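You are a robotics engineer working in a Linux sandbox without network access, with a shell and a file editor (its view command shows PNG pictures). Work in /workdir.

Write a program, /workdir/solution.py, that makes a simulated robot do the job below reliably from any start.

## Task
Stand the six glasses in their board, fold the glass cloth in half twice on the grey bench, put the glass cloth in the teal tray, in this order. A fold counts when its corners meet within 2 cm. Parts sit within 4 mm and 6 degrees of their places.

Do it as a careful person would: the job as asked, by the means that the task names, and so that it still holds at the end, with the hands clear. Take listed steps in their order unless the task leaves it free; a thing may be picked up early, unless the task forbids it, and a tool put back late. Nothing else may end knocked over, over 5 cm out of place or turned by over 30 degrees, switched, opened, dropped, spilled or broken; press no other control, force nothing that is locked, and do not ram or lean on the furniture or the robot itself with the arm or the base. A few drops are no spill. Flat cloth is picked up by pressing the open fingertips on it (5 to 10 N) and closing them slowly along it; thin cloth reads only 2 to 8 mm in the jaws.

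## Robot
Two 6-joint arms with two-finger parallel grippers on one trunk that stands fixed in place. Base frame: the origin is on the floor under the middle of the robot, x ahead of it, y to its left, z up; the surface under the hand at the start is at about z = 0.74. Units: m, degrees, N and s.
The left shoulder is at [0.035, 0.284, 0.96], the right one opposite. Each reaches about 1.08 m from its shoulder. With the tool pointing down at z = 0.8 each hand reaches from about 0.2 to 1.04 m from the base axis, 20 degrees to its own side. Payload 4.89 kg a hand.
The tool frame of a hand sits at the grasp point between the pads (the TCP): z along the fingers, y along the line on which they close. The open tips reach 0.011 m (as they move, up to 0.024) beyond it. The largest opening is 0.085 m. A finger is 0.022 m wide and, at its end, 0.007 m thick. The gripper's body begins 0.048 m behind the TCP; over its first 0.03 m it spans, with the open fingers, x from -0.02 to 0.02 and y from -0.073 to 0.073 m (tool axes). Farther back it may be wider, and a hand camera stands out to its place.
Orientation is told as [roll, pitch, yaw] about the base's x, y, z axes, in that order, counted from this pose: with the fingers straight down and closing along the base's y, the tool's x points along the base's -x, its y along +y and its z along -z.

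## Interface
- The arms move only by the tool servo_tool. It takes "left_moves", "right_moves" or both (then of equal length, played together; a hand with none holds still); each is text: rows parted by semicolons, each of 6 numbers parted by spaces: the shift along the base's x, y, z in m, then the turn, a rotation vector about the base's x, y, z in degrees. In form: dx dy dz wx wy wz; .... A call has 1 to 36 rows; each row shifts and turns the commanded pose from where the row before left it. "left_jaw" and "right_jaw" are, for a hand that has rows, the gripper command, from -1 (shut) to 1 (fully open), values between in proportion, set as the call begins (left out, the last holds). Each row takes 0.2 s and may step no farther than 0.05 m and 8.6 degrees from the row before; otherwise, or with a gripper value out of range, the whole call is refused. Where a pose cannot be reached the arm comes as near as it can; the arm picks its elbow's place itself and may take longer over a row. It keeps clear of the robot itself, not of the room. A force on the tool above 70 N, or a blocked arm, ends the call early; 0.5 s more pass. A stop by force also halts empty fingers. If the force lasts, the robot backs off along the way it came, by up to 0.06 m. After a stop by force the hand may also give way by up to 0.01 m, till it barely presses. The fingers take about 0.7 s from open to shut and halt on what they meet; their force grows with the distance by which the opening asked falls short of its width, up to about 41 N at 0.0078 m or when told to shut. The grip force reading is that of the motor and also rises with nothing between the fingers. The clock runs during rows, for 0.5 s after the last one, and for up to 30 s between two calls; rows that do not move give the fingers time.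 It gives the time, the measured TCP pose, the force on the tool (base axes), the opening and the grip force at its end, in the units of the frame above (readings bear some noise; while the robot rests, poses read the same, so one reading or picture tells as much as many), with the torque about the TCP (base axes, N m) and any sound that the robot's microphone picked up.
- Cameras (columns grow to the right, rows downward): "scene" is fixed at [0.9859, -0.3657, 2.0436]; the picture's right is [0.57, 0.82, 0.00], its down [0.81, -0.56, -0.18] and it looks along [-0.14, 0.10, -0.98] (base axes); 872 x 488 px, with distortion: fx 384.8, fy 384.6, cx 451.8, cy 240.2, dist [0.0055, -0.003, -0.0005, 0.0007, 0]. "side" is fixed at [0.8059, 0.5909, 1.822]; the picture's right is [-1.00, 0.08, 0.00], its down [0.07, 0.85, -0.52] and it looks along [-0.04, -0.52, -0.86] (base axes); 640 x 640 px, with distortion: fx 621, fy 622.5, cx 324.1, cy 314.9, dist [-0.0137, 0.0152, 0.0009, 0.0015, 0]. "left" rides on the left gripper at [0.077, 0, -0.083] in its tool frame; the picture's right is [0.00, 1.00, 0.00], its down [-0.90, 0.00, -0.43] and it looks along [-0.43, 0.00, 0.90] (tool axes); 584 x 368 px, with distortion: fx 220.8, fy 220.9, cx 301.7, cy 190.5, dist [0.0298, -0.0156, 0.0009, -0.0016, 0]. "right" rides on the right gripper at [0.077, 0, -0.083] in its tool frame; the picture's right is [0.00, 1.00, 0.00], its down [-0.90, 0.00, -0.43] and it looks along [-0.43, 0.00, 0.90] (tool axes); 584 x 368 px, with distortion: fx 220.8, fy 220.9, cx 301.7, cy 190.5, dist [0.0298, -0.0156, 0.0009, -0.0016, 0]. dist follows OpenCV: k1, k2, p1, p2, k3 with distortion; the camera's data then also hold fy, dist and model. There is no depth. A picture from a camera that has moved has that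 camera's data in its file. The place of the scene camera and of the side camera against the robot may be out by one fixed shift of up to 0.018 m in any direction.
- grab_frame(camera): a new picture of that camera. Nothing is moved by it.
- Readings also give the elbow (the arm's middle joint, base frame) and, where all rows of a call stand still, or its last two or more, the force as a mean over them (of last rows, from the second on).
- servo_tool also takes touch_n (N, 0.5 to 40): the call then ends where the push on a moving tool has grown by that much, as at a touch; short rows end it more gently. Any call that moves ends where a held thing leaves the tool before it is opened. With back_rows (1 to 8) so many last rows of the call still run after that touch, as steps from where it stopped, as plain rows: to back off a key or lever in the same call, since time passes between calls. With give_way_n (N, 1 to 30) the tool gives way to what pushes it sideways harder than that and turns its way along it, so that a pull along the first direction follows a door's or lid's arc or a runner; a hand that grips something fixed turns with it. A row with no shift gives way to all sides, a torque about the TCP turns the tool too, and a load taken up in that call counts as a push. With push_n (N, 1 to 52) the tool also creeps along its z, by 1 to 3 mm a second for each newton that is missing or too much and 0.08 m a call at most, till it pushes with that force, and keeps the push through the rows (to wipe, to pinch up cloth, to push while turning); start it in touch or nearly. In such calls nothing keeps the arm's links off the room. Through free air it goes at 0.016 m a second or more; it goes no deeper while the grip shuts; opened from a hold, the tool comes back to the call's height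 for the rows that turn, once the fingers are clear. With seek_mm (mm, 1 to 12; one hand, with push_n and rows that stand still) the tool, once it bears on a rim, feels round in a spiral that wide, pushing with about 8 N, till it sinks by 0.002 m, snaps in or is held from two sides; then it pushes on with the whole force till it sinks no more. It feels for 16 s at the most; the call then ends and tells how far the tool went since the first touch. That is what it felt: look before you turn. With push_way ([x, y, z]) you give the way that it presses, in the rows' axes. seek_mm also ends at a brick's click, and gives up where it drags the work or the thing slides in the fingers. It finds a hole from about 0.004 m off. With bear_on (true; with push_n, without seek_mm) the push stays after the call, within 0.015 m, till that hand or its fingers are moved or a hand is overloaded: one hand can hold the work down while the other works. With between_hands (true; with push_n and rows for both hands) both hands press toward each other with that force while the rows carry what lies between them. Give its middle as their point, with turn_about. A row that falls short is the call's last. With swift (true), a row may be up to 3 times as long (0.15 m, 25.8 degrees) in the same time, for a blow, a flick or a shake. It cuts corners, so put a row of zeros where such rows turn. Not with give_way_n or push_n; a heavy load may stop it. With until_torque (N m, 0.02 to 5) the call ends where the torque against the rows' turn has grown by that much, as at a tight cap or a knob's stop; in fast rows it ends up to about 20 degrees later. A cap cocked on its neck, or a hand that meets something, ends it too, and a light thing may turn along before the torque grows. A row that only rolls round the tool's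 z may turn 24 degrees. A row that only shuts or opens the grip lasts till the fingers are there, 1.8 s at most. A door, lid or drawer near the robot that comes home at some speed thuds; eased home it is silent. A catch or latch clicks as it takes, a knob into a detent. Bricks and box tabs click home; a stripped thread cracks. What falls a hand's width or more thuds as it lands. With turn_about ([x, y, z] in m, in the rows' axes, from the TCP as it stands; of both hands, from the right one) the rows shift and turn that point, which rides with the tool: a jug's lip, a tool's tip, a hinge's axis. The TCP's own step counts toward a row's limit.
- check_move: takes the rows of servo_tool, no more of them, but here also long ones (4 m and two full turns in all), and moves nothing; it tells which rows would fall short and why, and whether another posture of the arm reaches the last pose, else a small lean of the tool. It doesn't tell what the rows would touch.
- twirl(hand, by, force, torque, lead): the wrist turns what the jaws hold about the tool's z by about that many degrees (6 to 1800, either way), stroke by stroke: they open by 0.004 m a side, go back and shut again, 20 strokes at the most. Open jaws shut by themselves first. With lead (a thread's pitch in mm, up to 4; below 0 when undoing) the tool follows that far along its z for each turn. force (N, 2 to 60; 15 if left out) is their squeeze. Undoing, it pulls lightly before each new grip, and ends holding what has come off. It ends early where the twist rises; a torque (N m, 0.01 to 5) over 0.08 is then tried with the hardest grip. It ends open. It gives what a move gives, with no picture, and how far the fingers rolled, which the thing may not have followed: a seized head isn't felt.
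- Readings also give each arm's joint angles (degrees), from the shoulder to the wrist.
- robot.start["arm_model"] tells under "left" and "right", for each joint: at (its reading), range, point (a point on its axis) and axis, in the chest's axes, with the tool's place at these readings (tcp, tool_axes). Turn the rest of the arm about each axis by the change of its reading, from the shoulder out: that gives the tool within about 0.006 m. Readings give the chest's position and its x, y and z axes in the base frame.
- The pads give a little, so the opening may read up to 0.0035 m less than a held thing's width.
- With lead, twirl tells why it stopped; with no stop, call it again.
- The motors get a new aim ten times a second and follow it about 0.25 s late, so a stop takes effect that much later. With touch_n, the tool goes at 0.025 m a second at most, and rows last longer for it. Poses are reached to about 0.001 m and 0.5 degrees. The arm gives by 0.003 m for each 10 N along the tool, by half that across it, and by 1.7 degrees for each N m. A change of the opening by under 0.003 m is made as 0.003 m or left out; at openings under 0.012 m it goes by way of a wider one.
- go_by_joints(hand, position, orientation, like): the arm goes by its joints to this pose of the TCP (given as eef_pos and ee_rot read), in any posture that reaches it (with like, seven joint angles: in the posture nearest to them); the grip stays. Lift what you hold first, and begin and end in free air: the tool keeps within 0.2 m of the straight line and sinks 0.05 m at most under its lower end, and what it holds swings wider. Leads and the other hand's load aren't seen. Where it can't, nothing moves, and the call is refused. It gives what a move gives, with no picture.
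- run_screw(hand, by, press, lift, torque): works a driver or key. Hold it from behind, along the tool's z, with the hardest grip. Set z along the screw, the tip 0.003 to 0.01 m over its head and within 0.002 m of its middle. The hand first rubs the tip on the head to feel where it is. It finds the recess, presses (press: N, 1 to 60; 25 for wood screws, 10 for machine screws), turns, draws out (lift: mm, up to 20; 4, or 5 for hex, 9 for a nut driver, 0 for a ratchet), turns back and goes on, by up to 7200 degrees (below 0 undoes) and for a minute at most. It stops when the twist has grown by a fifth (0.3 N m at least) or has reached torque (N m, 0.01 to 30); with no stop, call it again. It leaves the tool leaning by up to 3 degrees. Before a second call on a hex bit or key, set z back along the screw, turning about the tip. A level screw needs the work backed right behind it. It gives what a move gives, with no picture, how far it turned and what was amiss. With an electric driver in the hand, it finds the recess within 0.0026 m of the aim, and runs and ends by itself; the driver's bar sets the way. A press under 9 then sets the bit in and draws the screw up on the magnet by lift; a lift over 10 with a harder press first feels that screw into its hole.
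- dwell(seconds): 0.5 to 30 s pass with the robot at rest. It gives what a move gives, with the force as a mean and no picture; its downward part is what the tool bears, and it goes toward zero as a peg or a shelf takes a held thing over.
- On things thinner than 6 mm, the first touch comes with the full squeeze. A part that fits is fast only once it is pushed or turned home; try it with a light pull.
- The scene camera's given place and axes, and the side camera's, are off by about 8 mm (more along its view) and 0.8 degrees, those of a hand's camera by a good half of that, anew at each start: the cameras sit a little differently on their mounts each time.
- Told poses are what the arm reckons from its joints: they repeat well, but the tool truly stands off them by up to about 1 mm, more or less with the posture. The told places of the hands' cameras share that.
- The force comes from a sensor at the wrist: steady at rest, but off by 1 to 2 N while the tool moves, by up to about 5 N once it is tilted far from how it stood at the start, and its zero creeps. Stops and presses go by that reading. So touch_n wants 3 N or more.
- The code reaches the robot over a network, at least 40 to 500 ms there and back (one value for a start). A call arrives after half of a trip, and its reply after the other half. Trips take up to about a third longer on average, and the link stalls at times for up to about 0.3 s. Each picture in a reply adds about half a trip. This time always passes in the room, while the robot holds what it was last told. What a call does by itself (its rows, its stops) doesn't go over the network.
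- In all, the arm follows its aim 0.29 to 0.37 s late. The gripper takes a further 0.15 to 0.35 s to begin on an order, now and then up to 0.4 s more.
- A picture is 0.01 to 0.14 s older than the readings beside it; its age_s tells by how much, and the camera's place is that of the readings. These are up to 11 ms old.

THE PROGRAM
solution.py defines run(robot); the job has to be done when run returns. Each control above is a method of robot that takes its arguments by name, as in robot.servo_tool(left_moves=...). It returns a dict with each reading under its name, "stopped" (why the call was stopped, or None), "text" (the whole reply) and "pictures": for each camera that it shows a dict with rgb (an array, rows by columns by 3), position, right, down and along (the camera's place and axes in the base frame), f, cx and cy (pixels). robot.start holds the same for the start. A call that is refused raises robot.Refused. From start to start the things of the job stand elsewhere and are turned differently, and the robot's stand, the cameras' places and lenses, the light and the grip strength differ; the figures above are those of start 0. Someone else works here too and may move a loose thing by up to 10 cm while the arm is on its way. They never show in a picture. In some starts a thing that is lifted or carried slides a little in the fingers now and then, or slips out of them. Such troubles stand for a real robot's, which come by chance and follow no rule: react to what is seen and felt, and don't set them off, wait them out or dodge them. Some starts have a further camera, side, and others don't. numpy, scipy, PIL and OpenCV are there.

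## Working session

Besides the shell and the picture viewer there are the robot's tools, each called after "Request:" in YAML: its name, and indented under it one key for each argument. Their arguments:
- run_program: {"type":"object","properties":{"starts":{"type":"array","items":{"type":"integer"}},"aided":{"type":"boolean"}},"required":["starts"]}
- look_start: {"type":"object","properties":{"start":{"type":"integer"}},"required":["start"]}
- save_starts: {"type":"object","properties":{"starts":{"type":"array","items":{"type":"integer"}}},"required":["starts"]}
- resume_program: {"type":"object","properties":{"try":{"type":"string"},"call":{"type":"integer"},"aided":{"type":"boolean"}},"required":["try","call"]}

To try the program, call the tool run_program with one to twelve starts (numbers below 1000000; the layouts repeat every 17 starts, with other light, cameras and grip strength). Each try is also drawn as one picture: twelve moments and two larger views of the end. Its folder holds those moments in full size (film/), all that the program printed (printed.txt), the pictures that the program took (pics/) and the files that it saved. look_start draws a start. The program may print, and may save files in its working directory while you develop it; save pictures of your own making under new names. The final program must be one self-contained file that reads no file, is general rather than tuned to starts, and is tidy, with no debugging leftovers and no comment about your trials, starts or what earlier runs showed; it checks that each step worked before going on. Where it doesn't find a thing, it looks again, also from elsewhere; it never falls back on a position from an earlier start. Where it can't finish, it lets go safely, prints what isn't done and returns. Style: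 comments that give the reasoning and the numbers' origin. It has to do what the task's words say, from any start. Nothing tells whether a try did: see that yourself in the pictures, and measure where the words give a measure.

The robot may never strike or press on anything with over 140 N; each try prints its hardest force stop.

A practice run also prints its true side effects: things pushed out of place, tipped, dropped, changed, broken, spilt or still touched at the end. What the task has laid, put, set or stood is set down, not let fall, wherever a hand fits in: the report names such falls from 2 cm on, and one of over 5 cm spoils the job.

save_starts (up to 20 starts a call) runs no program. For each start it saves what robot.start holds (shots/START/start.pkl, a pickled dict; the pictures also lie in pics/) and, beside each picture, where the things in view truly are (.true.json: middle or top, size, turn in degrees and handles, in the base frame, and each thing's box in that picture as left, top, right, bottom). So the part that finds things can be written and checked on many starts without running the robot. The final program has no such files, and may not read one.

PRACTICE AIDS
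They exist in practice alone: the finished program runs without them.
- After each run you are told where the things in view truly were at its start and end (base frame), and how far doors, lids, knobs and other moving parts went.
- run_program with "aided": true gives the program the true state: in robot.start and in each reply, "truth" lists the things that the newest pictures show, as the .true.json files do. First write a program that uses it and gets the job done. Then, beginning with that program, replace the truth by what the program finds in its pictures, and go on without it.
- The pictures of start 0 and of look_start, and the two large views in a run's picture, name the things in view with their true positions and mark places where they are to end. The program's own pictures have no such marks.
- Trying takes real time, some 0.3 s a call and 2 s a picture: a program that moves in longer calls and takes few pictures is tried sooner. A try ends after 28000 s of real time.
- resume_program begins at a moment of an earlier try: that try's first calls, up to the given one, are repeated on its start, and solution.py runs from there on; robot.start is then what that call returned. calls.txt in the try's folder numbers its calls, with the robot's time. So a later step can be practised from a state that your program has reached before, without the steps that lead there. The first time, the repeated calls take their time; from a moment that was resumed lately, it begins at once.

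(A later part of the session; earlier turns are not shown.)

```bash
cd /workdir && cat src/50_sheet.py src/60_cloth.py
```

```text
# ---------------------------------------------------------------- the cloth's shape

def red_line(view, p):
    """The shift that brings a hand's fingertips at a pose sideways onto the nearest red line."""
    along = heading(p[5])
    shifts = np.arange(-CHECK / 2, CHECK / 2, 0.0005)[:, None] * across(along)
    points = (p[:3] + axes(p)[:, 2] * tip_reach(0.0))[:2] + shifts[:, None] + np.linspace(-0.022, 0.006, 15)[:, None] * along
    pixels = view.project(at(points, TOP + 0.002))
    valid = view.sample(view.clear, pixels) > 0.99
    red = np.sum(valid * view.sample(view.red, pixels), axis=1) / np.maximum(valid.sum(1), 3)
    print("  aim %.1f" % (1000 * shifts[np.argmax(ndimage.gaussian_filter1d(red, 2.0))] @ across(along)), end="")  # DEV
    return shifts[np.argmax(ndimage.gaussian_filter1d(red, 2.0))]


class Sheet:
    """The cloth as it lies, seen from above. `along` is its long way, `deep` its short way."""

    def __init__(self, bench, views, around, height=0.003):
        self.views, self.z = views, TOP + height
        self.grid = grid = Grid(np.asarray(around) - 0.36, np.asarray(around) + 0.36, 0.0015)
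        likeness, seen = bench.cloth_map(views, grid, self.z)
        self.mask = largest_patch(ndimage.binary_opening(ndimage.gaussian_filter(likeness, 1.0) > 0.5))
        self.area = self.mask.sum() * grid.cell ** 2
        if self.area < 0.004:
            raise Mishap("the cloth is not where it was expected")
        self.inside = grid.depth(self.mask)
        self.whole = seen[(self.inside < 0) & (self.inside > -0.006)].mean() > 0.95
        contours = cv2.findContours(self.mask.astype(np.uint8), cv2.RETR_EXTERNAL, cv2.CHAIN_APPROX_NONE)[0]
        self.outline = max(contours, key=len)[:, 0, ::-1] * grid.cell + grid.low
        middle, size, turn = cv2.minAreaRect((self.outline * 1000).astype(np.float32))
        self.middle, self.length = np.array(middle) / 1000, max(size) / 1000
        self.deep = heading(wrap(turn + 90 * (size[0] > size[1]), 180.0))       # away from the robot
        self.along = across(self.deep)

    def reach(self, starts, way):
        """How far it is from points to the outline in a direction; 0 for points that are off the cloth."""
        steps = np.arange(0.0, 0.5, 0.0005)
        depths = self.grid.read(self.inside, np.asarray(starts)[..., None, :] + steps[:, None] * way, -1.0)
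        return steps[np.argmax(depths < 0, axis=-1)]

    def sides(self, way, marks, middle=None):
        """Where the outline lies before and behind the middle in a direction, at marks across that direction."""
        starts = (self.middle if middle is None else middle) + np.asarray(marks)[:, None] * across(way)
        return -self.reach(starts, -way), self.reach(starts, way)

    def farthest(self, way):
        return self.outline[np.argmax(self.outline @ way)]

    def near(self, point, radius):
        return self.grid.xy[self.mask & (np.linalg.norm(self.grid.xy - point, axis=2) < radius)]

    def angle_at(self, tip, radius):
        return 360.0 * len(self.near(tip, radius)) * self.grid.cell ** 2 / (math.pi * radius ** 2)

    def hold_at(self, tip):
        """The place nearest to a corner that has room for both fingertips (25 mm), and the bearings of its hems."""
        inward = unit(self.near(tip, 0.06).mean(0) - tip)
        spots = tip + np.arange(0.026, 0.052, 0.001)[:, None] * inward
        spot = spots[np.argmax(np.minimum(self.grid.read(self.inside, spots), 0.025))]
        return spot, [bearing(inward) - 45, bearing(inward) + 45]

    def corners(self):
        """Tips of the outline with how far each is from a right angle (degrees), the best first."""
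        def angles(count):
            before, after = (np.roll(self.outline, k, axis=0) - self.outline for k in (count, -count))
            inward = self.grid.read(self.inside, self.outline + (before + after) / 3) > 0
            cosine = np.sum(before * after, 1) / np.maximum(np.linalg.norm(before, axis=1) * np.linalg.norm(after, axis=1), 1e-9)
            return np.where(inward, np.degrees(np.arccos(np.clip(cosine, -1, 1))), 180.0)

        # Judged by arms of 2.5 and 5 cm; blur rounds the short ones.
        sharpness = (angles(15) + angles(30)) / 2
        found = []
        while sharpness.min() < 170 and len(found) < 8:
            tip = self.outline[np.argmin(sharpness)]
            k = np.argmin(sharpness)
            found.append(((abs(angles(15)[k] - 95) + abs(angles(30)[k] - 90)) / 2, tip))
            sharpness[np.linalg.norm(self.outline - tip, axis=1) < 0.05] = 180.0
        return sorted(found, key=lambda f: f[0])

    def long_edge(self):
        """The corners of a long edge of a cloth that lies more than half open, or None; the best comes first.

        A pleat may kink the edge by 4 cm, and a corner that a hand has left is seldom quite square.
        """
        tips = [(miss, tip) for miss, tip in self.corners() if miss < 35] if self.area > 0.53 * LONG * SHORT else []
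        edges = []
        for (miss, a), (other_miss, b) in itertools.combinations(tips, 2):
            off_outline = np.abs(self.grid.read(self.inside, np.linspace(a, b, 30))).max()
            if miss < 20 and abs(norm(a - b) - LONG) < 0.03 and off_outline < 0.045 and abs(unit(a - b)[1]) > 0.5:
                # The edge nearer to the robot has trailed, so its corners are the less likely to be turned over.
                edges.append((miss + other_miss + 100 * (a[0] + b[0]), a, b))
        return min(edges, key=lambda edge: edge[0])[1:] if edges else None

    def top_flap(self):
        """The long edge of the upper flap of a cloth that lies folded on its diagonal, or None.

        The flaps are two right triangles, which overlap in the middle. Their red lines run 22 degrees apart,
        and the lines seen in the overlap are those of the upper one.
        """
        ends = [self.farthest(np.array([0.0, side])) for side in (1.0, -1.0)]
        along, middle = unit(ends[0] - ends[1]), (ends[0] + ends[1]) / 2
        trailing = across(along)
        edges = []
        for side, far_end in zip((1.0, -1.0), ends[::-1]):
            half = self.outline[side * (self.outline - middle) @ along > 0.02]
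            edges.append((half[np.argmax(half @ (trailing + 0.3 * side * along))], far_end))
        notch = (edges[0][0] + edges[1][0]) / 2 - 0.085 * trailing
        overlap = self.grid.fill(np.array([notch, middle + 0.16 * along + 0.03 * trailing, middle - 0.16 * along + 0.03 * trailing]))
        red = self.grid.mosaic(self.views, lambda v: v.red, self.z)[0]
        slope = ndimage.gaussian_filter(red, 1.3, order=(1, 0)) + 1j * ndimage.gaussian_filter(red, 1.3, order=(0, 1))
        # Four times the angle makes both sets of lines of a flap point the same way.
        lines = np.sum((slope ** 4 / (np.abs(slope) ** 2 + 1e-12))[overlap & (self.inside > 0.01)])
        agreement = [math.cos(np.angle(lines) - 4 * math.radians(bearing(tip - end))) for tip, end in edges]
        tip, end = edges[int(np.argmax(agreement))]
        print("  flaps", np.round(edges, 3).tolist(), np.round(agreement, 2), "%.3f" % norm(tip - end), self.angle_at(tip, 0.05))  # DEV
        return (tip, end) if LONG - 0.07 < norm(tip - end) < LONG + 0.03 else None

    def middle_line(self):
        """If the cloth lies open: a point of its long middle line 3 cm inside each end. Else None.

        They are measured from the near edge, which trailed and so lies clean; the far one may be turned over.
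        """
        marks = np.linspace(-0.19, 0.19, 20)
        near, far = self.sides(self.deep, marks)
        slope, offset = np.polyfit(marks, near, 1)
        deep = unit(self.deep - slope * self.along)
        line = self.middle + offset * self.deep + SHORT / 2 * deep
        right, left = self.sides(across(deep), np.linspace(-0.03, 0.13, 9), line)
        crooked = np.abs(near - offset - slope * marks).max()
        print("  flat? crooked %.3f depth %.3f..%.3f width" % (crooked, (far - near).min(), (far - near).max()), (left - right).round(3))  # DEV
        if crooked > 0.011 or (far - near).min() < 0.22 or np.abs(left - right - LONG).max() > 0.016:
            return None
        spots = [line + (ends[1:3].mean() - 0.03 * side) * across(deep) for ends, side in ((left, 1), (right, -1))]
        return [spot + (SHORT / 2 + self.sides(deep, np.linspace(-0.012, 0.012, 7), spot)[0].mean()) * deep for spot in spots]

    def misfit(self, length, width):
        """How far the layers of a fold stand out beyond each other, going by its outline."""
        near, far = self.sides(self.deep, np.linspace(-0.5, 0.5, 15) * (length - 0.04))
        right, left = self.sides(self.along, np.linspace(-0.5, 0.5, 9) * (width - 0.04))
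        # Blur and the cloth's thickness make a perfect fold look 4 mm wider and 9 mm longer.
        over = [left - right - length - 0.009, far - near - width - 0.004]
        print("  oversize", (1000 * over[0]).round(), (1000 * over[1]).round())  # DEV
        return max(max(side.max(), -np.median(side)) for side in over)

    def centre(self):
        """The middle of a strip, from its ends and sides."""
        return (self.middle + np.mean(self.sides(self.along, np.linspace(-0.03, 0.03, 9))) * self.along
                + np.mean(self.sides(self.deep, np.linspace(-0.05, 0.05, 9))) * self.deep)

    def end(self, way):
        """The middle of a strip's end. The sides are taken where the strip lies wholly on the bench."""
        inner = self.middle + (LONG / 2 - 0.04) * way
        inner = inner + (self.sides(self.deep, np.linspace(-0.015, 0.015, 7), inner)[1].mean() - SHORT / 4 - 0.002) * self.deep
        return inner + (self.sides(way, np.linspace(-0.02, 0.02, 7), inner)[1].mean() - 0.004) * way


# ---------------------------------------------------------------- the cloth

# Openings for a pinch: the strip's has to draw in two layers.
PINCH, STRIP_PINCH = 0.035, 0.045
# What shut fingers read: up to 0.7 mm on nothing, up to 1.8 mm on a mere hem, which slips under the cloth's
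# weight, 2 to 3.6 mm on a ridge of one layer and 4 mm or more on a ridge of two.
EMPTY, ONE_LAYER, TWO_LAYERS = 0.0008, 0.00185, 0.00385
PRESS = dict(push_n=8, push_way=[0, 0, -1])     # the task asks for 5 to 10 N
FINGERTIPS = (0.0, 0.0, tip_reach(0.0))
HALF_SPAN = 0.048       # from the strip's middle to each hand; that leaves 25 mm to its sides
DIAGONAL = math.hypot(LONG, SHORT)
LAYER = 0.0023          # the thickness of a layer, as they lie on each other
# How far the outline of a fold may exceed its size for the corners to be surely, or likely, within 2 cm.
SURE, LIKELY = 0.009, 0.013
HELD = 0.025            # how much of the strip's end is in the fingers
LOW = 0.008             # the fingertips' height for laying cloth down


class Cloth:
    """Spreads the cloth, folds it twice and lays it in the tray.

    Cloth that is lowered onto the bench tucks its end under, and its layers slide on each other. So it is
    hung before the bench's near edge and drawn on over that edge, which leaves it flat and its layers even.
    Each step begins with a look and is chosen by the shape that lies there, so a mishap only costs steps.
    """

    def __init__(self, arms, eyes, bench):
        self.arms, self.eyes, self.bench = arms, eyes, bench
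        self.holding = []
        self.laid_at = None
        self.folds = self.redraws = self.beginnings = self.goes = 0
        self.crease = heading(0.0)      # the way in which the last crease faces

    # ------------------------------------------------------------ the steps

    def fold_and_put_away(self):
        """Works till the cloth, folded twice on the bench, lies in the tray."""
        self.bench.check_tray()
        steps = []
        for _ in range(60):
            try:
                self.set_down()
                sheet = self.find()
                step = self.next_step(sheet)
                if step is None:
                    return
                # A step that has not helped three times running will not; hanging the cloth up changes its state.
                steps.append(step)
                if steps[-4:] == [step] * 4:
                    steps[-1], self.folds = self.fold_on_diagonal, 0
                steps[-1](sheet)
            except Mishap as mishap:
                print("!mishap", str(mishap)[:60])  # DEV
                self.laid_at = None
        raise Trouble("the cloth could not be folded")

    def next_step(self, sheet):
        """The step that suits the cloth as it lies; None if nothing is left to do."""
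        in_tray = self.bench.in_tray(sheet.outline)
        if self.folds:
            miss = sheet.misfit(LONG / self.folds, SHORT / 2)
            if self.folds == 2: self.dev_close()  # DEV
            # A strip can be put right from far off. In a packet that far off a layer has buckled, and stays so.
            if SURE < miss < (0.05 if self.folds == 1 else 0.018) and self.redraws < 2 and not in_tray:
                return self.redraw
            # Beginning anew has its own risks, so what is likely to do is kept, the more readily each time.
            if miss > LIKELY + 0.002 * (self.beginnings - 1):
                self.folds = 0
        if self.folds == 2:
            return self.lay_in_tray if in_tray < 0.97 else None
        if self.folds == 1:
            return self.fold_across
        if sheet.middle_line():
            return self.fold_along
        return self.spread if sheet.long_edge() else self.fold_on_diagonal

    def fold_on_diagonal(self, sheet):
        """Hangs the cloth by a corner; its lowest point is then the opposite one. Lays it down by these two,
        which leaves a long edge of its upper flap free, and spreads it by that.

        What looks like a corner of a heap is often a fold. The lowest point is a corner all the same, so if
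        the cloth hangs too short it is put down and taken by that point.
        """
        tips = [tip for _, tip in sheet.corners()]
        # Hung by a corner, 0.22 m up, the cloth trails 0.32 to 0.39 m behind the hand.
        for least in (0.33, 0.305, 0.305, 0.305):
            backward = self.take_first(sheet, tips)
            tail, tip, length = self.draw_tail(sheet, backward)
            if length > least:
                break
            self.drop_tail(tip)
            sheet = self.find()
            tips = [corner for _, corner in sorted(sheet.corners(), key=lambda c: c[0] + 1000 * norm(c[1] - tip))]
        else:
            raise Mishap("no corner of the cloth was found")
        spot, hems = tail.hold_at(tip)
        self.pinch({"left": (spot, min(hems, key=lambda hem: abs(hem + 60)))}, tail)
        # Each hold is 4 to 5 cm inside its corner; across the weave the cloth gives by a few hundredths.
        span = self.hang_taut({"left": -90.0, "right": wrap(90 + backward)}, DIAGONAL - 0.11, DIAGONAL + 0.01)
        self.draw_on(span, 0.21, 0.05, 0.1)
        sheet = self.find()
        if edge := sheet.top_flap():
< truncated lines 261-453 >
...ce, 0.0)]
            try:
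                sheet = Sheet(bench, views, middle, (0.003 if wide else 0.007) + (TRAY_FLOOR - TOP) * bench.in_tray(middle))
            except Mishap:
                continue
            self.dev("found" if sheet.whole else "partly")  # DEV
            if sheet.whole:
                return sheet
            self.laid_at = (sheet.middle, np.ptp(sheet.outline, axis=0)) if farther != 0.06 else None
        raise Trouble("the cloth was not found on the bench")

    def check_unmoved(self, sheet, views):
        """A last look from just over the pinch: the cloth has to lie where the sheet has it."""
        likeness, seen = self.bench.cloth_map(views, sheet.grid, sheet.z)
        gone = np.sum(seen & (sheet.inside > 0.012) & (likeness < 0.3)) * sheet.grid.cell ** 2
        come = seen & (sheet.inside < -0.012) & (likeness > 0.7)  # DEV
        if gone > 0 or come.sum() > 200: print("  moved? gone %.1f come %.1f cm2" % (gone * 1e4, come.sum() * 0.0225))  # DEV
        if gone > 0.0008:
            raise Mishap("the cloth has moved")

    def room(self):
        """The distance from each cell of the bench to its edge, the board or the tray."""
        bench = self.bench
        return bench.grid.depth(bench.top() & ~bench.grid.fill(rectangle(bench.board, BOARD))
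                                & ~bench.grid.fill(rectangle(bench.tray, TRAY)))

    def lane(self, span, hang, margin, half_width, ahead=0.0, liked=-0.03, slants=range(-15, 16, 5)):
        """Where the hands are to end, span apart, so that what trails lies a margin inside the bench's edge.

        half_width is that of the trailing end, ahead the room wanted beyond the hands, liked the best y. Where the
        board or the tray is in the way, one hand may go farther than the other, or the margin is given up.
        """
        bench, grid = self.bench, self.bench.grid
        # The fingers' links have to keep off the glasses, so the board counts as 12 mm larger.
        things = grid.fill(rectangle(bench.board, np.array(BOARD) + 0.024)) | grid.fill(rectangle(bench.tray, TRAY))
        on_the_way = np.minimum.accumulate(grid.depth(~things), axis=0)
        y, depth, slant = np.meshgrid(np.arange(-0.2, 0.25, 0.01), hang + margin + np.arange(-0.15, 0.06, 0.002),
                                      np.radians(slants), indexing="ij")
        middle, along = np.stack([bench.edge + depth, y], -1), np.stack([np.sin(slant), np.cos(slant)], -1)

        def room_at(marks):
            return grid.read(on_the_way, (middle + (ahead, 0.0))[..., None, :] + np.array(marks)[:, None] * along[..., None, :]).min(-1)

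        # The cloth's leading edge may come close to things; a held corner sticks out 3 cm, and can drag the tray along.
        room = np.minimum(room_at(np.linspace(-1, 1, 15) * max(span / 2, half_width)) - 0.003, room_at([-span / 2, span / 2]) - 0.04)
        inside = depth - hang - half_width * np.abs(np.sin(slant))
        score = (np.minimum(5 * room, 0.3 * np.minimum(room, 0.05)) - np.abs(inside - margin)
                 - 0.08 * np.abs(slant) - 0.05 * np.abs(y - liked))
        best = np.unravel_index(np.argmax(score), score.shape)
        print("  lane y %.3f inside %.3f room %.3f slant %.0f" % (y[best], inside[best], room[best], math.degrees(slant[best])))  # DEV
        return {h: middle[best] + SIDE[h] * span / 2 * along[best] for h in HANDS}

    def is_clear(self, p, opening):
        """True if the hand keeps off the glasses, and its fingertips on the bench or on the tray's floor."""
        bench, grid = self.bench, self.bench.grid
        tips = p[:3] + np.array([(0.0, side * (opening / 2 + 0.004), tip_reach(opening)) for side in (-1, 1)]) @ axes(p).T
        in_tray = grid.depth(grid.fill(rectangle(bench.tray, TRAY))) - 0.008
        glasses = at(holes_of(bench.board), SEAT + GLASS_HEIGHT)
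        return (max(grid.read(room, tips).min() for room in (self.room(), in_tray)) > 0.012
                and clearance(p, hand_points(opening), glasses) > 0.006)

    # ------------------------------------------------------------ handling

    def tips(self, hand, xy, height, yaw, lean=(0.0, 0.0)):
        """The pose with the shut fingertips so high over a point of the bench."""
        p = self.arms.linkage[hand].eased(at(xy, TOP + height), FINGERTIPS, yaw, lean)
        if p is None:
            raise Mishap("the %s hand does not reach %s" % (hand, np.round(xy, 2)))
        return p

    def pinch_pose(self, hand, spot, yaw, pitches=(0, -8, 8, -16, 16, -24, 24), opening=PINCH):
        """The pose just over a pinch, pitched if need be but with both fingertips level; or None."""
        linkage = self.arms.linkage[hand]
        for pitch in pitches:
            z = TOP + 0.004 + 0.011 * abs(math.sin(math.radians(pitch)))
            p = placed(at(spot, z), (0, 0, tip_reach(opening)), yaw, pitch * heading(yaw))
            if linkage.reaches(p) and linkage.reaches(raised(p, 0.08)) and self.is_clear(p, opening):
                return p
        return None

    def pinch(self, spots, sheet, opening=PINCH, wanted=ONE_LAYER, off_line=None):
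        """Presses the open fingertips on the cloth and shuts them, again if need be, till they read what is wanted.

        spots maps a hand to a place and a yaw. With off_line, the pinch is set so far from the nearest red line.
        Only one hand lets go at a time: the other keeps the ridge standing, and a lower layer slides up into it.
        """
        arms = self.arms
        poses = {h: self.pinch_pose(h, *spot, opening=opening) for h, spot in spots.items()}
        if any(p is None for p in poses.values()):
            raise Mishap("there is no room to pinch the cloth")
        arms.travel({h: raised(p, 0.04) for h, p in poses.items()}, {h: opening for h in poses})
        views = {h: self.eyes.look(h) for h in poses}
        self.check_unmoved(sheet, list(views.values()))
        if off_line is not None:
            poses = {h: shifted(p, red_line(views[h], p) + off_line) for h, p in poses.items()}
        self.holding = list(poses)
        self.press(poses, opening)
        openings = dict.fromkeys(poses, opening)
        for wider, hand in itertools.product((0.006, 0.012, 0.012) if off_line is None else (-0.003, 0.003, -0.009, -0.003), poses):
            if arms.width(hand) <= wanted:
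                self.unpinch({hand: poses[hand]}, openings[hand])
                openings[hand] = max(PINCH, opening + wider)
                if off_line is None:
                    poses[hand] = shifted(poses[hand], 0.005 * unit(sheet.near(poses[hand][:2], 0.06).mean(0) - poses[hand][:2]))
                self.press({hand: poses[hand]}, openings[hand])
        if min(map(arms.width, poses)) <= ONE_LAYER:
            self.unpinch(poses, opening)
            self.holding = []
            raise Mishap("the pinch missed")

    def unpinch(self, poses, opening):
        """Opened while they press, the fingertips lay back what they had drawn in."""
        self.arms.grip({h: opening + 0.006 for h in poses}, wait=3, **PRESS)
        self.arms.go({h: raised(p, 0.04) for h, p in poses.items()}, speed=0.1, wait=1)

    def press(self, poses, opening):
        arms = self.arms
        self.dev_before(poses)  # DEV
        arms.go({h: raised(p, 0.008) for h, p in poses.items()}, speed=0.1, opening={h: opening for h in poses}, wait=1)
        arms.go(poses, ramp=0, touch_n=6)
        for _ in range(3):
            arms.go({h: arms.aim[h] for h in poses}, wait=4, **PRESS)
            if min(arms.force(h)[2] for h in poses) > 5.6:
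                break
        arms.grip({h: 0.0 for h in poses}, wait=1, **PRESS)
        self.dev_after(poses, opening, self.folds == 1)  # DEV

    def take_crease(self, sheet, marks, pitch=0.0):
        """Takes folded cloth by its far edge, at marks along that; gives the way in which that edge faces.

        One fingertip pins the layers, so that they cannot slide, while the other scoops the crease up against it.
        """
        arms = self.arms
        forward = max((sheet.deep, sheet.along, -sheet.along), key=lambda way: way @ self.crease)
        middle, thickness = sheet.centre(), LAYER * 2 ** self.folds

        def pose_for(hand, opening):
            edge = sheet.sides(forward, marks[hand] + np.linspace(-0.01, 0.01, 5), middle)[1].mean()
            pin = middle + marks[hand] * across(forward) + (edge - 0.026) * forward
            yaw = bearing(forward) - 90 * SIDE[hand]
            # Rolled by a degree for each millimetre of cloth, the scooping finger skims the bench.
            lean = pitch * heading(yaw) - 900 * thickness * forward
            p = arms.linkage[hand].eased(at(pin, TOP + thickness - 0.001 + 0.00016 * pitch),
                                         (0.0, -SIDE[hand] * opening / 2, tip_reach(opening)), yaw, lean, 10)
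            if p is None or not self.is_clear(p, opening):
                raise Mishap("there is no room to take the crease")
            return p

        steps = [(opening, {h: pose_for(h, opening) for h in marks}) for opening in (0.038, 0.026, 0.014, 0.0)]
        opening, poses = steps[0]
        arms.park([h for h in HANDS if h not in marks])
        arms.travel({h: raised(p, 0.04) for h, p in poses.items()}, {h: opening for h in marks})
        self.check_unmoved(sheet, [self.eyes.look(h) for h in marks])
        arms.go({h: raised(p, 0.01) for h, p in poses.items()}, speed=0.1)
        arms.go(poses, ramp=0, touch_n=10)
        print("  pin", [round(arms.force(h)[2], 1) for h in marks])  # DEV
        for opening, poses in steps[1:]:
            arms.go(poses, opening={h: opening for h in marks}, ramp=0, wait=1 if opening else 4)
        self.holding = list(marks)
        print("  retaken", [(round(1000 * arms.width(h), 1), round(arms.force(h)[2], 1)) for h in marks])  # DEV
        self.dev("retaken", "right")  # DEV
        if not all(self.holds(h) for h in marks):
            self.let_go(0.0)
            raise Mishap("the crease was missed")
        return forward

    @staticmethod
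    def facing(spots):
        """Two places with the yaws at which the jaws shut across the line between them, the cameras outward."""
        right, left = sorted(spots, key=lambda spot: spot[1])
        return {"left": (left, bearing(right - left)), "right": (right, bearing(left - right))}

    def holds(self, hand):
        return self.arms.width(hand) > EMPTY

    def carry(self, ways, speed, ramp=3):
        stopped = self.arms.go(ways, speed=speed, ramp=ramp, wait=2)
        if stopped or not all(self.holds(h) for h in self.holding):
            raise Mishap(stopped or "the cloth slipped from the fingers")

    def fingertips(self, hand):
        p = self.arms.aim[hand]
        return p[:3] + axes(p) @ FINGERTIPS

    def hang_taut(self, yaws, least, most):
        """Lifts the cloth clear with both hands and parts them till it pulls; gives how far apart they are."""
        arms = self.arms
        span = min(norm(self.fingertips("left") - self.fingertips("right")), most - 0.04)

        def apart(span):
            return {h: self.tips(h, (self.bench.edge + 0.12, SIDE[h] * span / 2 - 0.02), 0.33, yaws[h]) for h in HANDS}

        def pull():
            return (arms.force("right")[1] - arms.force("left")[1]) / 2

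        self.carry({h: [raised(arms.aim[h], 0.06), p] for h, p in apart(span - 0.015).items()}, 0.18)
        slack = pull()
        while span < most + 0.008:
            self.carry(apart(span), 0.1, 0)
            print("  span %.3f pull %.1f" % (span, pull() - slack))  # DEV
            if pull() - slack > 1.5:
                break
            span += 0.008
        self.dev("taut")  # DEV
        if not least < span < most:
            raise Mishap("the hands do not hold the corners that they should")
        return span - 0.002 * (pull() - slack)

    def draw_on(self, span, hang, margin, half_width, roll=0.0, **limits):
        """Hangs what the hands hold before the bench, draws it on, and lets go.

        hang is how far it trails. Rolled forward, the fingers leave the ridge lying the way it was drawn.
        """
        arms, edge = self.arms, self.bench.edge
        ends = self.lane(span, hang, margin, half_width, **limits)
        forward = -across(unit(ends["left"] - ends["right"]))
        yaws = {h: 90.0 * np.sign(arms.aim[h][5]) + bearing(forward) for h in HANDS}
        pitches = {h: pitch_of(arms.aim[h]) for h in HANDS}

        def poses_at(short, height):
            # A leaning hand's lowest corner needs more room.
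            leans = {h: pitches[h] * heading(yaws[h]) - roll * forward for h in HANDS}
            return {h: self.tips(h, ends[h] - short * forward, height + 0.00016 * norm(leans[h]), yaws[h], leans[h]) for h in HANDS}

        run_up = max(end[0] for end in ends.values()) - edge + 0.04
        for height in (min(self.fingertips(h)[2] for h in HANDS) - TOP, 0.025):
            self.carry(poses_at(run_up, height), 0.15)
        self.carry(poses_at(0.0, LOW), 0.12, 2)
        self.dev("drawn")  # DEV
        self.let_go(0.01 * forward)
        self.laid_at = (ends["left"] + ends["right"]) / 2 - (hang / 2 - 0.01) * forward, (hang + 0.04, max(span, 2 * half_width))

    def let_go(self, forward):
        """Opens a little and withdraws; a step forward first tips the pinched ridge over the way it was drawn."""
        arms = self.arms
        hands, self.holding = self.holding, []
        arms.grip({h: 0.024 for h in hands}, wait=2)
        ways = {}
        for h in hands:
            p = shifted(arms.aim[h], forward + np.zeros(2), 0.004)
            clear = p[:3] + axes(p) @ FINGERTIPS - 0.05 * axes(p)[:, 2]
            ways[h] = [p, self.tips(h, clear, clear[2] - TOP, p[5], p[3:5]), self.tips(h, clear, 0.12, p[5], pitch_of(p) * heading(p[5]))]
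        arms.go(ways, speed=0.1, wait=1)
        arms.resync(hands)

    def set_down(self):
        """Piles what is still held after a mishap on a free place, with the held corners laid out to the sides."""
        arms = self.arms
        self.holding = [h for h in self.holding if self.holds(h)]
        if not self.holding:
            return
        for h in set(HANDS) - set(self.holding):
            arms.grip({h: PINCH})       # it may still hold a thin edge
            arms.park([h])
        ends = self.lane(0.38, 0.1, 0.06, 0.2)
        middle = (ends["left"] + ends["right"]) / 2
        up, down = {}, {}
        for h in self.holding:
            now, tips, yaw = arms.aim[h], self.fingertips(h), 90.0 * np.sign(arms.aim[h][5])
            over = middle + (0.0, 0.12 * SIDE[h] * (len(self.holding) == 2))
            up[h] = [self.tips(h, tips, max(tips[2] - TOP, 0.25), now[5], now[3:5]), self.tips(h, over, 0.5, yaw)]
            down[h] = [self.tips(h, over, 0.18, yaw), self.tips(h, ends[h], LOW, yaw)]
        arms.go(up, speed=0.18, ramp=3, wait=1)
        arms.resync(up)
        arms.go(down, speed=0.18, ramp=3)
        self.let_go(0.0)
```

```bash
cd /workdir && cat src/10_core.py src/90_run.py; cat dev/cdev.py dev/quiet.py dev/aid.py
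```

```text
import itertools
import math

import cv2
import numpy as np
from scipy import ndimage
from scipy.optimize import least_squares
from scipy.spatial.transform import Rotation

HANDS = ("left", "right")
SIDE = {"left": 1.0, "right": -1.0}
OTHER = {"left": "right", "right": "left"}

# From the robot's description.
TOP = 0.74                                  # the bench top
OPEN = 0.085                                # the largest opening
TOOL_DOWN = np.diag([-1.0, 1.0, -1.0])      # the tool's axes with the fingers straight down
CAMERA = np.array([0.077, 0.0, -0.083])     # a hand's camera in the tool's axes

# The things of the job, as measured.
BENCH = (0.68, 1.18)
BOARD = (0.196, 0.132, 0.02)
HOLE_PITCH, HOLE_DEPTH = 0.064, 0.014
GLASS_HEIGHT, RIM_RADIUS, FOOT_RADIUS = 0.06, 0.02275, 0.017
TRAY = (0.30, 0.23, 0.025)
TRAY_FLOOR = TOP + 0.004
LONG, SHORT = 0.432, 0.294                  # the cloth's sides
CHECK = 0.049                               # the pitch of its red lines; one lies on each middle line


class Trouble(Exception):
    """A step that cannot be done; the text says why."""


class Mishap(Exception):
    """A step that went wrong and can be tried anew."""


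# ---------------------------------------------------------------- geometry

def norm(v):
    return float(np.linalg.norm(v))


def unit(v):
    v = np.asarray(v, float)
    return v / max(norm(v), 1e-9)


def heading(degrees):
    return np.array([math.cos(math.radians(degrees)), math.sin(math.radians(degrees))])


def bearing(v):
    return math.degrees(math.atan2(v[1], v[0]))


def across(v):
    return np.array([-v[1], v[0]])


def wrap(degrees, period=360.0):
    return (degrees + period / 2) % period - period / 2


def nearest_turn(degrees, near, period=360.0):
    return near + wrap(degrees - near, period)


def at(xy, z):
    """Points of the plane (one or many) lifted to height z."""
    xy = np.asarray(xy, float)[..., :2]
    return np.concatenate([xy, np.broadcast_to(np.asarray(z, float), xy.shape[:-1])[..., None]], -1)


def rectangle(place, size):
    """Corners, counter-clockwise, of a rectangle at (x, y, bearing of its first side)."""
    signs = np.array([(1, 1), (-1, 1), (-1, -1), (1, -1)]) * np.array(size[:2]) / 2
    along = heading(place[2])
    return np.asarray(place[:2]) + signs[:, :1] * along + signs[:, 1:] * across(along)


# A hand's pose is six numbers: the TCP, the lean (the way in which the fingers swing out of the
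# vertical, as long as its angle in degrees) and the yaw. The yaw is not wrapped, so it tells which way
# round to turn. The jaws close across heading(yaw), and the camera sits on the side of -heading(yaw).

def pose(xy, z, yaw=0.0, lean=(0.0, 0.0)):
    return np.array([xy[0], xy[1], z, lean[0], lean[1], yaw], float)


def swing(lean):
    """The rotation that swings a downward axis out by a lean."""
    return Rotation.from_rotvec([lean[1], -lean[0], 0.0], degrees=True)


def turn_of(p):
    return swing(p[3:5]) * Rotation.from_euler("z", p[5], degrees=True)


def axes(p):
    """The tool's axes (columns) at a pose."""
    return turn_of(p).as_matrix() @ TOOL_DOWN


def shifted(p, xy=(0.0, 0.0), up=0.0):
    return p + np.array([xy[0], xy[1], up, 0, 0, 0])


def raised(p, up):
    return shifted(p, up=up)


def pitch_of(p):
    """How far the fingers swing away from the camera's side."""
    return float(p[3:5] @ heading(p[5]))


def placed(point, in_tool, yaw, lean):
    """The pose that brings a point of the tool to a point of the room."""
    p = pose(point, point[2], yaw, lean)
    p[:3] -= axes(p) @ np.asarray(in_tool, float)
    return p


def tip_reach(opening):
    """How far the fingertips stand beyond the TCP: they swing forward as they close (measured by touch)."""
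    return float(np.interp(opening, [0, 0.02, 0.043, 0.066, OPEN], [0.024, 0.0236, 0.0217, 0.017, 0.011]))


def finger_boxes(opening):
    """Both fingers as boxes (ranges of x, y, z) in the tool's axes; the links are judged from pictures."""
    half, end = opening / 2, tip_reach(opening)
    finger = [((-0.011, 0.011), (half - 0.001, half + 0.008), (end - 0.015, end)),
              ((-0.012, 0.012), (half - 0.001, half + 0.013), (end - 0.038, end - 0.015)),
              ((-0.016, 0.016), (half - 0.001, half + 0.024), (end - 0.055, end - 0.038)),
              ((-0.020, 0.020), (half - 0.003, half + 0.034), (end - 0.075, end - 0.055))]
    return finger + [(x, (-y[1], -y[0]), z) for x, y, z in finger]


# ---------------------------------------------------------------- the arms

class Linkage:
    """Reach of one arm in the posture that it starts in, from the link lengths in arm_model."""

    def __init__(self, hand, start):
        model = start["arm_model"][hand]
        points = np.array(model["point"]) + start["chest position"]
        self.side = SIDE[hand]
        self.base = points[0]
        lift_axis = np.array(model["axis"][1])
        upper = points[3] - points[1]
        self.span = norm(upper - lift_axis * (upper @ lift_axis)) + norm(points[4] - points[3])
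        self.offset = abs((points[5] - self.base) @ lift_axis)
        to_tcp = np.array(model["tcp"]) + start["chest position"] - points[5]
        self.tool = abs(to_tcp @ np.array(model["axis"][6]))
        self.knuckle = math.sqrt(to_tcp @ to_tcp - self.tool ** 2)

    def outward(self, xy):
        return unit(np.asarray(xy)[:2] - self.base[:2])

    def reaches(self, p, spare=0.01):
        """True if the elbow stays a little bent, the last joint within 170 of its 175 degrees, and the
        wrist (0.06 m thick from its middle) above the glasses."""
        z = axes(p)[:, 2]
        wrist = p[:3] - self.tool * z
        out = (wrist - self.base)[:2]
        turn = bearing(out) + self.side * math.degrees(math.asin(min(1.0, self.offset / norm(out))))
        normal = at(across(heading(turn)), 0.0)
        joint = wrist - self.knuckle * unit(np.cross(z, normal)) + self.side * self.offset * normal
        return norm(joint - self.base) <= self.span - spare and abs(p[5] - turn) <= 170.0 and joint[2] >= TOP + 0.13

    def eased(self, point, in_tool, yaw, lean=(0.0, 0.0), most=50):
        """Like placed, with the fingers swung outward as far as it takes to reach; None if that fails."""
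        for degrees in range(0, most + 1, 2):
            p = placed(point, in_tool, yaw, np.asarray(lean) + degrees * self.outward(point))
            if self.reaches(p, 0.015):
                return p
        return None


class Arms:
    """Moves both hands along way points and keeps the newest readings."""

    def __init__(self, robot):
        self.robot = robot
        self.reading = robot.start
        self.linkage = {h: Linkage(h, robot.start) for h in HANDS}
        self.aim = {h: np.zeros(6) for h in HANDS}
        self.resync()

    def measured(self, hand):
        turn = Rotation.from_euler("xyz", self.reading[hand + "_ee_rot"], degrees=True)
        down = turn.apply([0.0, 0.0, -1.0])
        lean = unit(down[:2]) * math.degrees(math.atan2(norm(down[:2]), -down[2]))
        yaw = bearing((swing(lean).inv() * turn).apply([1.0, 0.0, 0.0]))
        place = self.reading[hand + "_eef_pos"]
        return pose(place, place[2], nearest_turn(yaw, self.aim[hand][5]), lean)

    def width(self, hand):
        return self.reading[hand + "_grip_width"]

    def force(self, hand):
        return np.array(self.reading.get(hand + "_mean force", self.reading[hand + "_contact_force"]))

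    def resync(self, hands=HANDS):
        """Takes the resting pose in free air as the commanded one, so that errors do not add up."""
        for h in hands:
            self.aim[h] = self.measured(h)

    def go(self, ways, speed=0.23, opening=None, wait=0, ramp=1, **options):
        """Moves the hands through their way points together; returns why it was stopped, or None.

        ways maps a hand to one pose or a list of poses (lists of equal length). speed is in m/s,
        opening (m, by hand) is set as the move begins, wait adds so many rows at rest, and the speed
        builds up and dies down over ramp rows, which keeps what is carried from swinging.
        """
        tracks = {h: np.vstack([self.aim[h], np.reshape(w, (-1, 6))]) for h, w in ways.items()}
        # A row lasts 0.2 s and may hold 0.05 m and 8.6 degrees; 7 leaves room for turns about two axes.
        legs = np.max([np.maximum(np.linalg.norm(np.diff(t[:, :3], axis=0), axis=1) / (0.2 * speed),
                                  np.linalg.norm(np.diff(t[:, 3:], axis=0), axis=1) / 7.0)
                       for t in tracks.values()], axis=0)
        knots = np.concatenate([[0.0], np.cumsum(legs + 1e-9)])
        pace = np.ones(0)
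        while pace.sum() < knots[-1] - 1e-6:
            row = np.arange(1, len(pace) + 2)
            pace = np.minimum(1.0, np.minimum(row, row[::-1]) / (ramp + 1))
        marks = np.concatenate([[0.0], np.cumsum(pace) / max(pace.sum(), 1e-9) * knots[-1],
                                [knots[-1]] * (wait if len(pace) else max(wait, 1))])
        poses = {h: np.stack([np.interp(marks, knots, t[:, k]) for k in range(6)], 1) for h, t in tracks.items()}
        jaws = {h + "_jaw": float(np.clip(2 * w / OPEN - 1, -1, 1)) for h, w in (opening or {}).items()}
        for first in range(0, len(marks) - 1, 36):
            part = {h: p[first:first + 37] for h, p in poses.items()}
            rows = {h + "_moves": self.rows(p) for h, p in part.items()}
            try:
                self.reading = self.robot.servo_tool(**rows, **jaws, **options)
            except self.robot.Refused as refusal:
                raise Mishap("a move was refused: %s" % refusal) from None
            stopped = self.reading["stopped"] or ("out of reach" in self.reading["text"] and "an arm fell short") or None
            for h, p in part.items():
                self.aim[h] = p[-1].copy()
                if stopped or "push_n" in options:
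                    # The robot has put the commanded pose where the tool got to, less the arm's give
                    # of 0.3 mm for each newton.
                    self.aim[h][:3] = self.measured(h)[:3]
                    self.aim[h][2] -= 0.0003 * max(0.0, self.force(h)[2])
                    if stopped and np.ptp(p[:, 3:], axis=0).max() > 0.1:
                        self.aim[h][5] = self.yaw_after_stop(h, p)
                        self.aim[h][3:] = self.measured(h)[3:]
            if stopped:
                return stopped
            jaws = {}
        return None

    def yaw_after_stop(self, hand, poses):
        """The yaw of the row that a stopped hand got to, which tells the whole turns in its reading."""
        now = self.measured(hand)
        return min(poses[:, 5], key=lambda yaw: abs(wrap(yaw - now[5])))

    @staticmethod
    def rows(poses):
        steps = [np.r_[b[:3] - a[:3], (turn_of(b) * turn_of(a).inv()).as_rotvec(degrees=True)]
                 for a, b in zip(poses, poses[1:])]
        return ";".join(" ".join("%.6f" % v for v in step) for step in steps)

    def grip(self, opening, wait=4, **options):
        """Sets the opening of the hands named, at rest."""
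        return self.go({h: self.aim[h] for h in opening}, opening=opening, wait=wait, **options)

    def travel(self, goals, opening=None, clear=TOP + 0.12):
        """Takes empty hands to poses: first up to the height that clears everything, last down."""
        if not goals:
            return

        def lifted(hand, p):
            higher = self.linkage[hand].eased(at(p, clear), (0, 0, 0), p[5], p[3:5]) if p[2] < clear else None
            return p if higher is None else higher

        ways = {h: [lifted(h, self.aim[h]), lifted(h, p), p] for h, p in goals.items()}
        stopped = self.go(ways, opening=opening, wait=1)
        self.resync(goals)
        if stopped:
            raise Mishap("an arm was stopped on its way: " + stopped)

    def park(self, hands=HANDS):
        """Draws the hands back to their own sides, short of the bench and out of the other's way."""
        self.travel({h: pose((0.40, 0.42 * SIDE[h]), TOP + 0.30) for h in hands})


# ---------------------------------------------------------------- the job

def run(robot):
    arms = Arms(robot)
    eyes = Eyes(arms)
    bench = Bench(arms, eyes)
    glasses, cloth = Glasses(arms, eyes, bench), Cloth(arms, eyes, bench)
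    to_do = [("find the bench, the board and the tray", bench.survey),
             ("stand the six glasses in the board", glasses.stand_all),
             ("fold the cloth twice and lay it in the tray", cloth.fold_and_put_away),
             ("see that the glasses still stand in the board", glasses.stand_all)]
    try:
        while to_do:
            to_do[0][1]()
            to_do.pop(0)
            arms.park()
    except Exception as trouble:        # whatever it was, nothing may be left in the hands
        print("Stopped: %s" % trouble)
        for release in (glasses.put_down, cloth.set_down, arms.park):
            try:
                release()
            except (Trouble, Mishap) as further:
                print("Could not withdraw: %s" % further)
    print("Not done: " + "; ".join(name for name, _ in to_do) if to_do else "The job is done.")

def spread_of(C): return 1000*max(norm(C[i]-C[j]) for i in range(4) for j in range(i))
def _dev(self,tag,cam='scene',line=None,centre=None):
    r=self.arms.robot
    if tag not in ('found','partly','line','centre'): r.grab_frame(camera=cam)
    c=r.T['glass cloth']; C=np.array(c['own_corners']); extra={k:v for k,v in c.items() if k not in('name','centre','corners','own_corners','lies_open','top_z','box')}
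    if spread_of(C)<80:
        D=np.round((C-C.mean(0))*1000).astype(int); txt='x%s y%s z%s 3D %.0f 2D %.0f at %s'%(D[:,0],D[:,1],D[:,2],spread_of(C),spread_of(C[:,:2]),C.mean(0).round(3))
    elif norm(C[0]-C[3])<0.05 or norm(C[0]-C[1])<0.05:
        k=[(0,3),(1,2)] if norm(C[0]-C[3])<0.05 else [(0,1),(3,2)]
        txt='gaps '+' '.join(str(np.round(1000*(C[a]-C[b])*np.sign(C[a,2]-C[b,2]+1e-9)).astype(int))+'@'+str(C[a,:2]) for a,b in k)
    else: txt=str(C.tolist())
    if line is not None:
        near=C[np.argsort(C[:,0])[:2],:2]; near=near[np.argsort(-near[:,1])]; a=unit(near[0]-near[1]); d=-across(a)
        txt='err across/along '+' '.join(str(np.round(1000*np.array([(p-n)@d-SHORT/2,abs((p-n)@a)-0.03]),1)) for p,n in zip(line,near))
    if centre is not None:
        k=np.argsort(C[:,1]); a=unit(C[k[2:],:2].mean(0)-C[k[:2],:2].mean(0)); txt='err along %.1f across %.1f'%(1000*(centre-C[:,:2].mean(0))@a,1000*(centre-C[:,:2].mean(0))@-across(a)-73.5)
    print('[%d t=%.0f real=%.0f] %s'%(r.n,r.t,time.time()-r.t0,tag),txt,'open',c['lies_open'],'top',c['top_z'],extra or '')
Cloth.dev=_dev
def setup(robot):
    """survey, or the state of the run that is resumed"""
    robot=Spy(robot); A=Arms(robot); E=Eyes(A); B=Bench(A,E)
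    if robot.t<1: B.survey(); print(B.edge,B.left,robot.t); return robot,A,E,B,False
    robot.grab_frame(camera='scene'); t=robot.T['linen tray']['top']
    s=min(STATE.values(),key=lambda s:norm(np.array(s['tray'][:2])-t[:2]))
    E.mount={h:np.array(m) for h,m in s['mount'].items()}; E.grey={h:np.array(m,np.float32) for h,m in s['grey'].items()}
    B.board,B.tray,B.edge,B.left=np.array(s['board']),np.array(s['tray']),s['edge'],s['left']
    return robot,A,E,B,True
def _true(self,cam='scene'):
    r=self.arms.robot; r.grab_frame(camera=cam); return np.array(r.T['glass cloth']['own_corners'])
def _before(self,poses): self._c0=np.array(self.arms.robot.T['glass cloth']['own_corners'])
def _after(self,poses,opening,on_line):
    A=self.arms; txt=''
    if on_line: c=_true(self)
    for h,p in poses.items():
        txt+=' %s %.1f mm %.1f N'%(h,1000*A.width(h),A.force(h)[2])
        if on_line:
            n=across(heading(p[5])); o=(c[:,:2]-A.measured(h)[:2])@n; m=(c-self._c0)[:,:2]@n
            k=np.argsort(np.linalg.norm(c[:,:2]-p[:2],axis=1))[:2] if opening<0.044 else np.arange(4)
            k=sorted(k,key=lambda i:(o[i]>0,c[i,2]))
            txt+=' true %s moved %s'%(np.round(1000*o[k]).astype(int),np.round(1000*m[k]).astype(int))
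    print('  pinch w%.0f'%(1000*opening)+txt)
def _close(self):
    r=self.arms.robot; C=np.array(r.T['glass cloth']['own_corners']); self.eyes.look_at('right',C.mean(0),0.17,None); print('  close',r.n)
Cloth.dev_before,Cloth.dev_after,Cloth.dev_close=_before,_after,_close
_find=Cloth.find
def _bounded(self):
    r=self.arms.robot; self.t0=getattr(self,'t0',r.t); s=_find(self)
    if r.t-self.t0>BOUND+150*self.folds: raise Trouble('out of dev time')
    return s
Cloth.find=_bounded
BOUND=750

_print=print
def print(*a,**k):
    with open('log.txt','a') as f: _print(*a,**k,file=f)
    if a and str(a[0]).startswith(('done','TROUBLE','!','Stopped','Not done','Could')): _print(*a,**k)

import time, json, pickle
np.set_printoptions(precision=4,suppress=True,linewidth=200)
class Spy:
    """dev only: passes calls on, keeps the truth, logs"""
    def __init__(s,r):
        s.r=r; s.start=r.start; s.Refused=r.Refused; s.T={}; s.last=[]; s.note(r.start); s.t0=time.time(); s.n=0; s.t=r.start.get('t') or 0
    def note(s,o):
        if o.get('truth'):
            s.last=o['truth']
            for t in o['truth']: s.T[t['name']]=t
    def __getattr__(s,n):
        f=getattr(s.r,n)
        def g(**k):
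            o=f(**k); s.note(o); s.n+=1; s.t=o.get('t') or s.t
            if o.get('stopped') and 'as much as was asked' not in o['stopped']: print('   [%d t=%.1f]'%(s.n,s.t),'STOP',o['stopped'][:90])
            snd=[l[:140] for l in o.get('text','').split('\n') if 'sound' in l or 'heard' in l or 'short' in l or 'could not' in l]
            if snd: print('   [%d]'%s.n,snd)
            return o
        return g
    def things(s,name): return [t for t in s.last if t['name']==name]
_look=Eyes.look
def _logged(self,hand):
    v=_look(self,hand); r=self.arms.robot
    with open('looks.jsonl','a') as f: f.write(json.dumps(dict(n=r.n,t=r.t,hand=hand,tool=v.tool.tolist(),opening=v.opening,mount=list(self.mount[hand]),grey=self.grey[hand].tolist(),truth=r.last))+'\n')
    return v
Eyes.look=_logged
```

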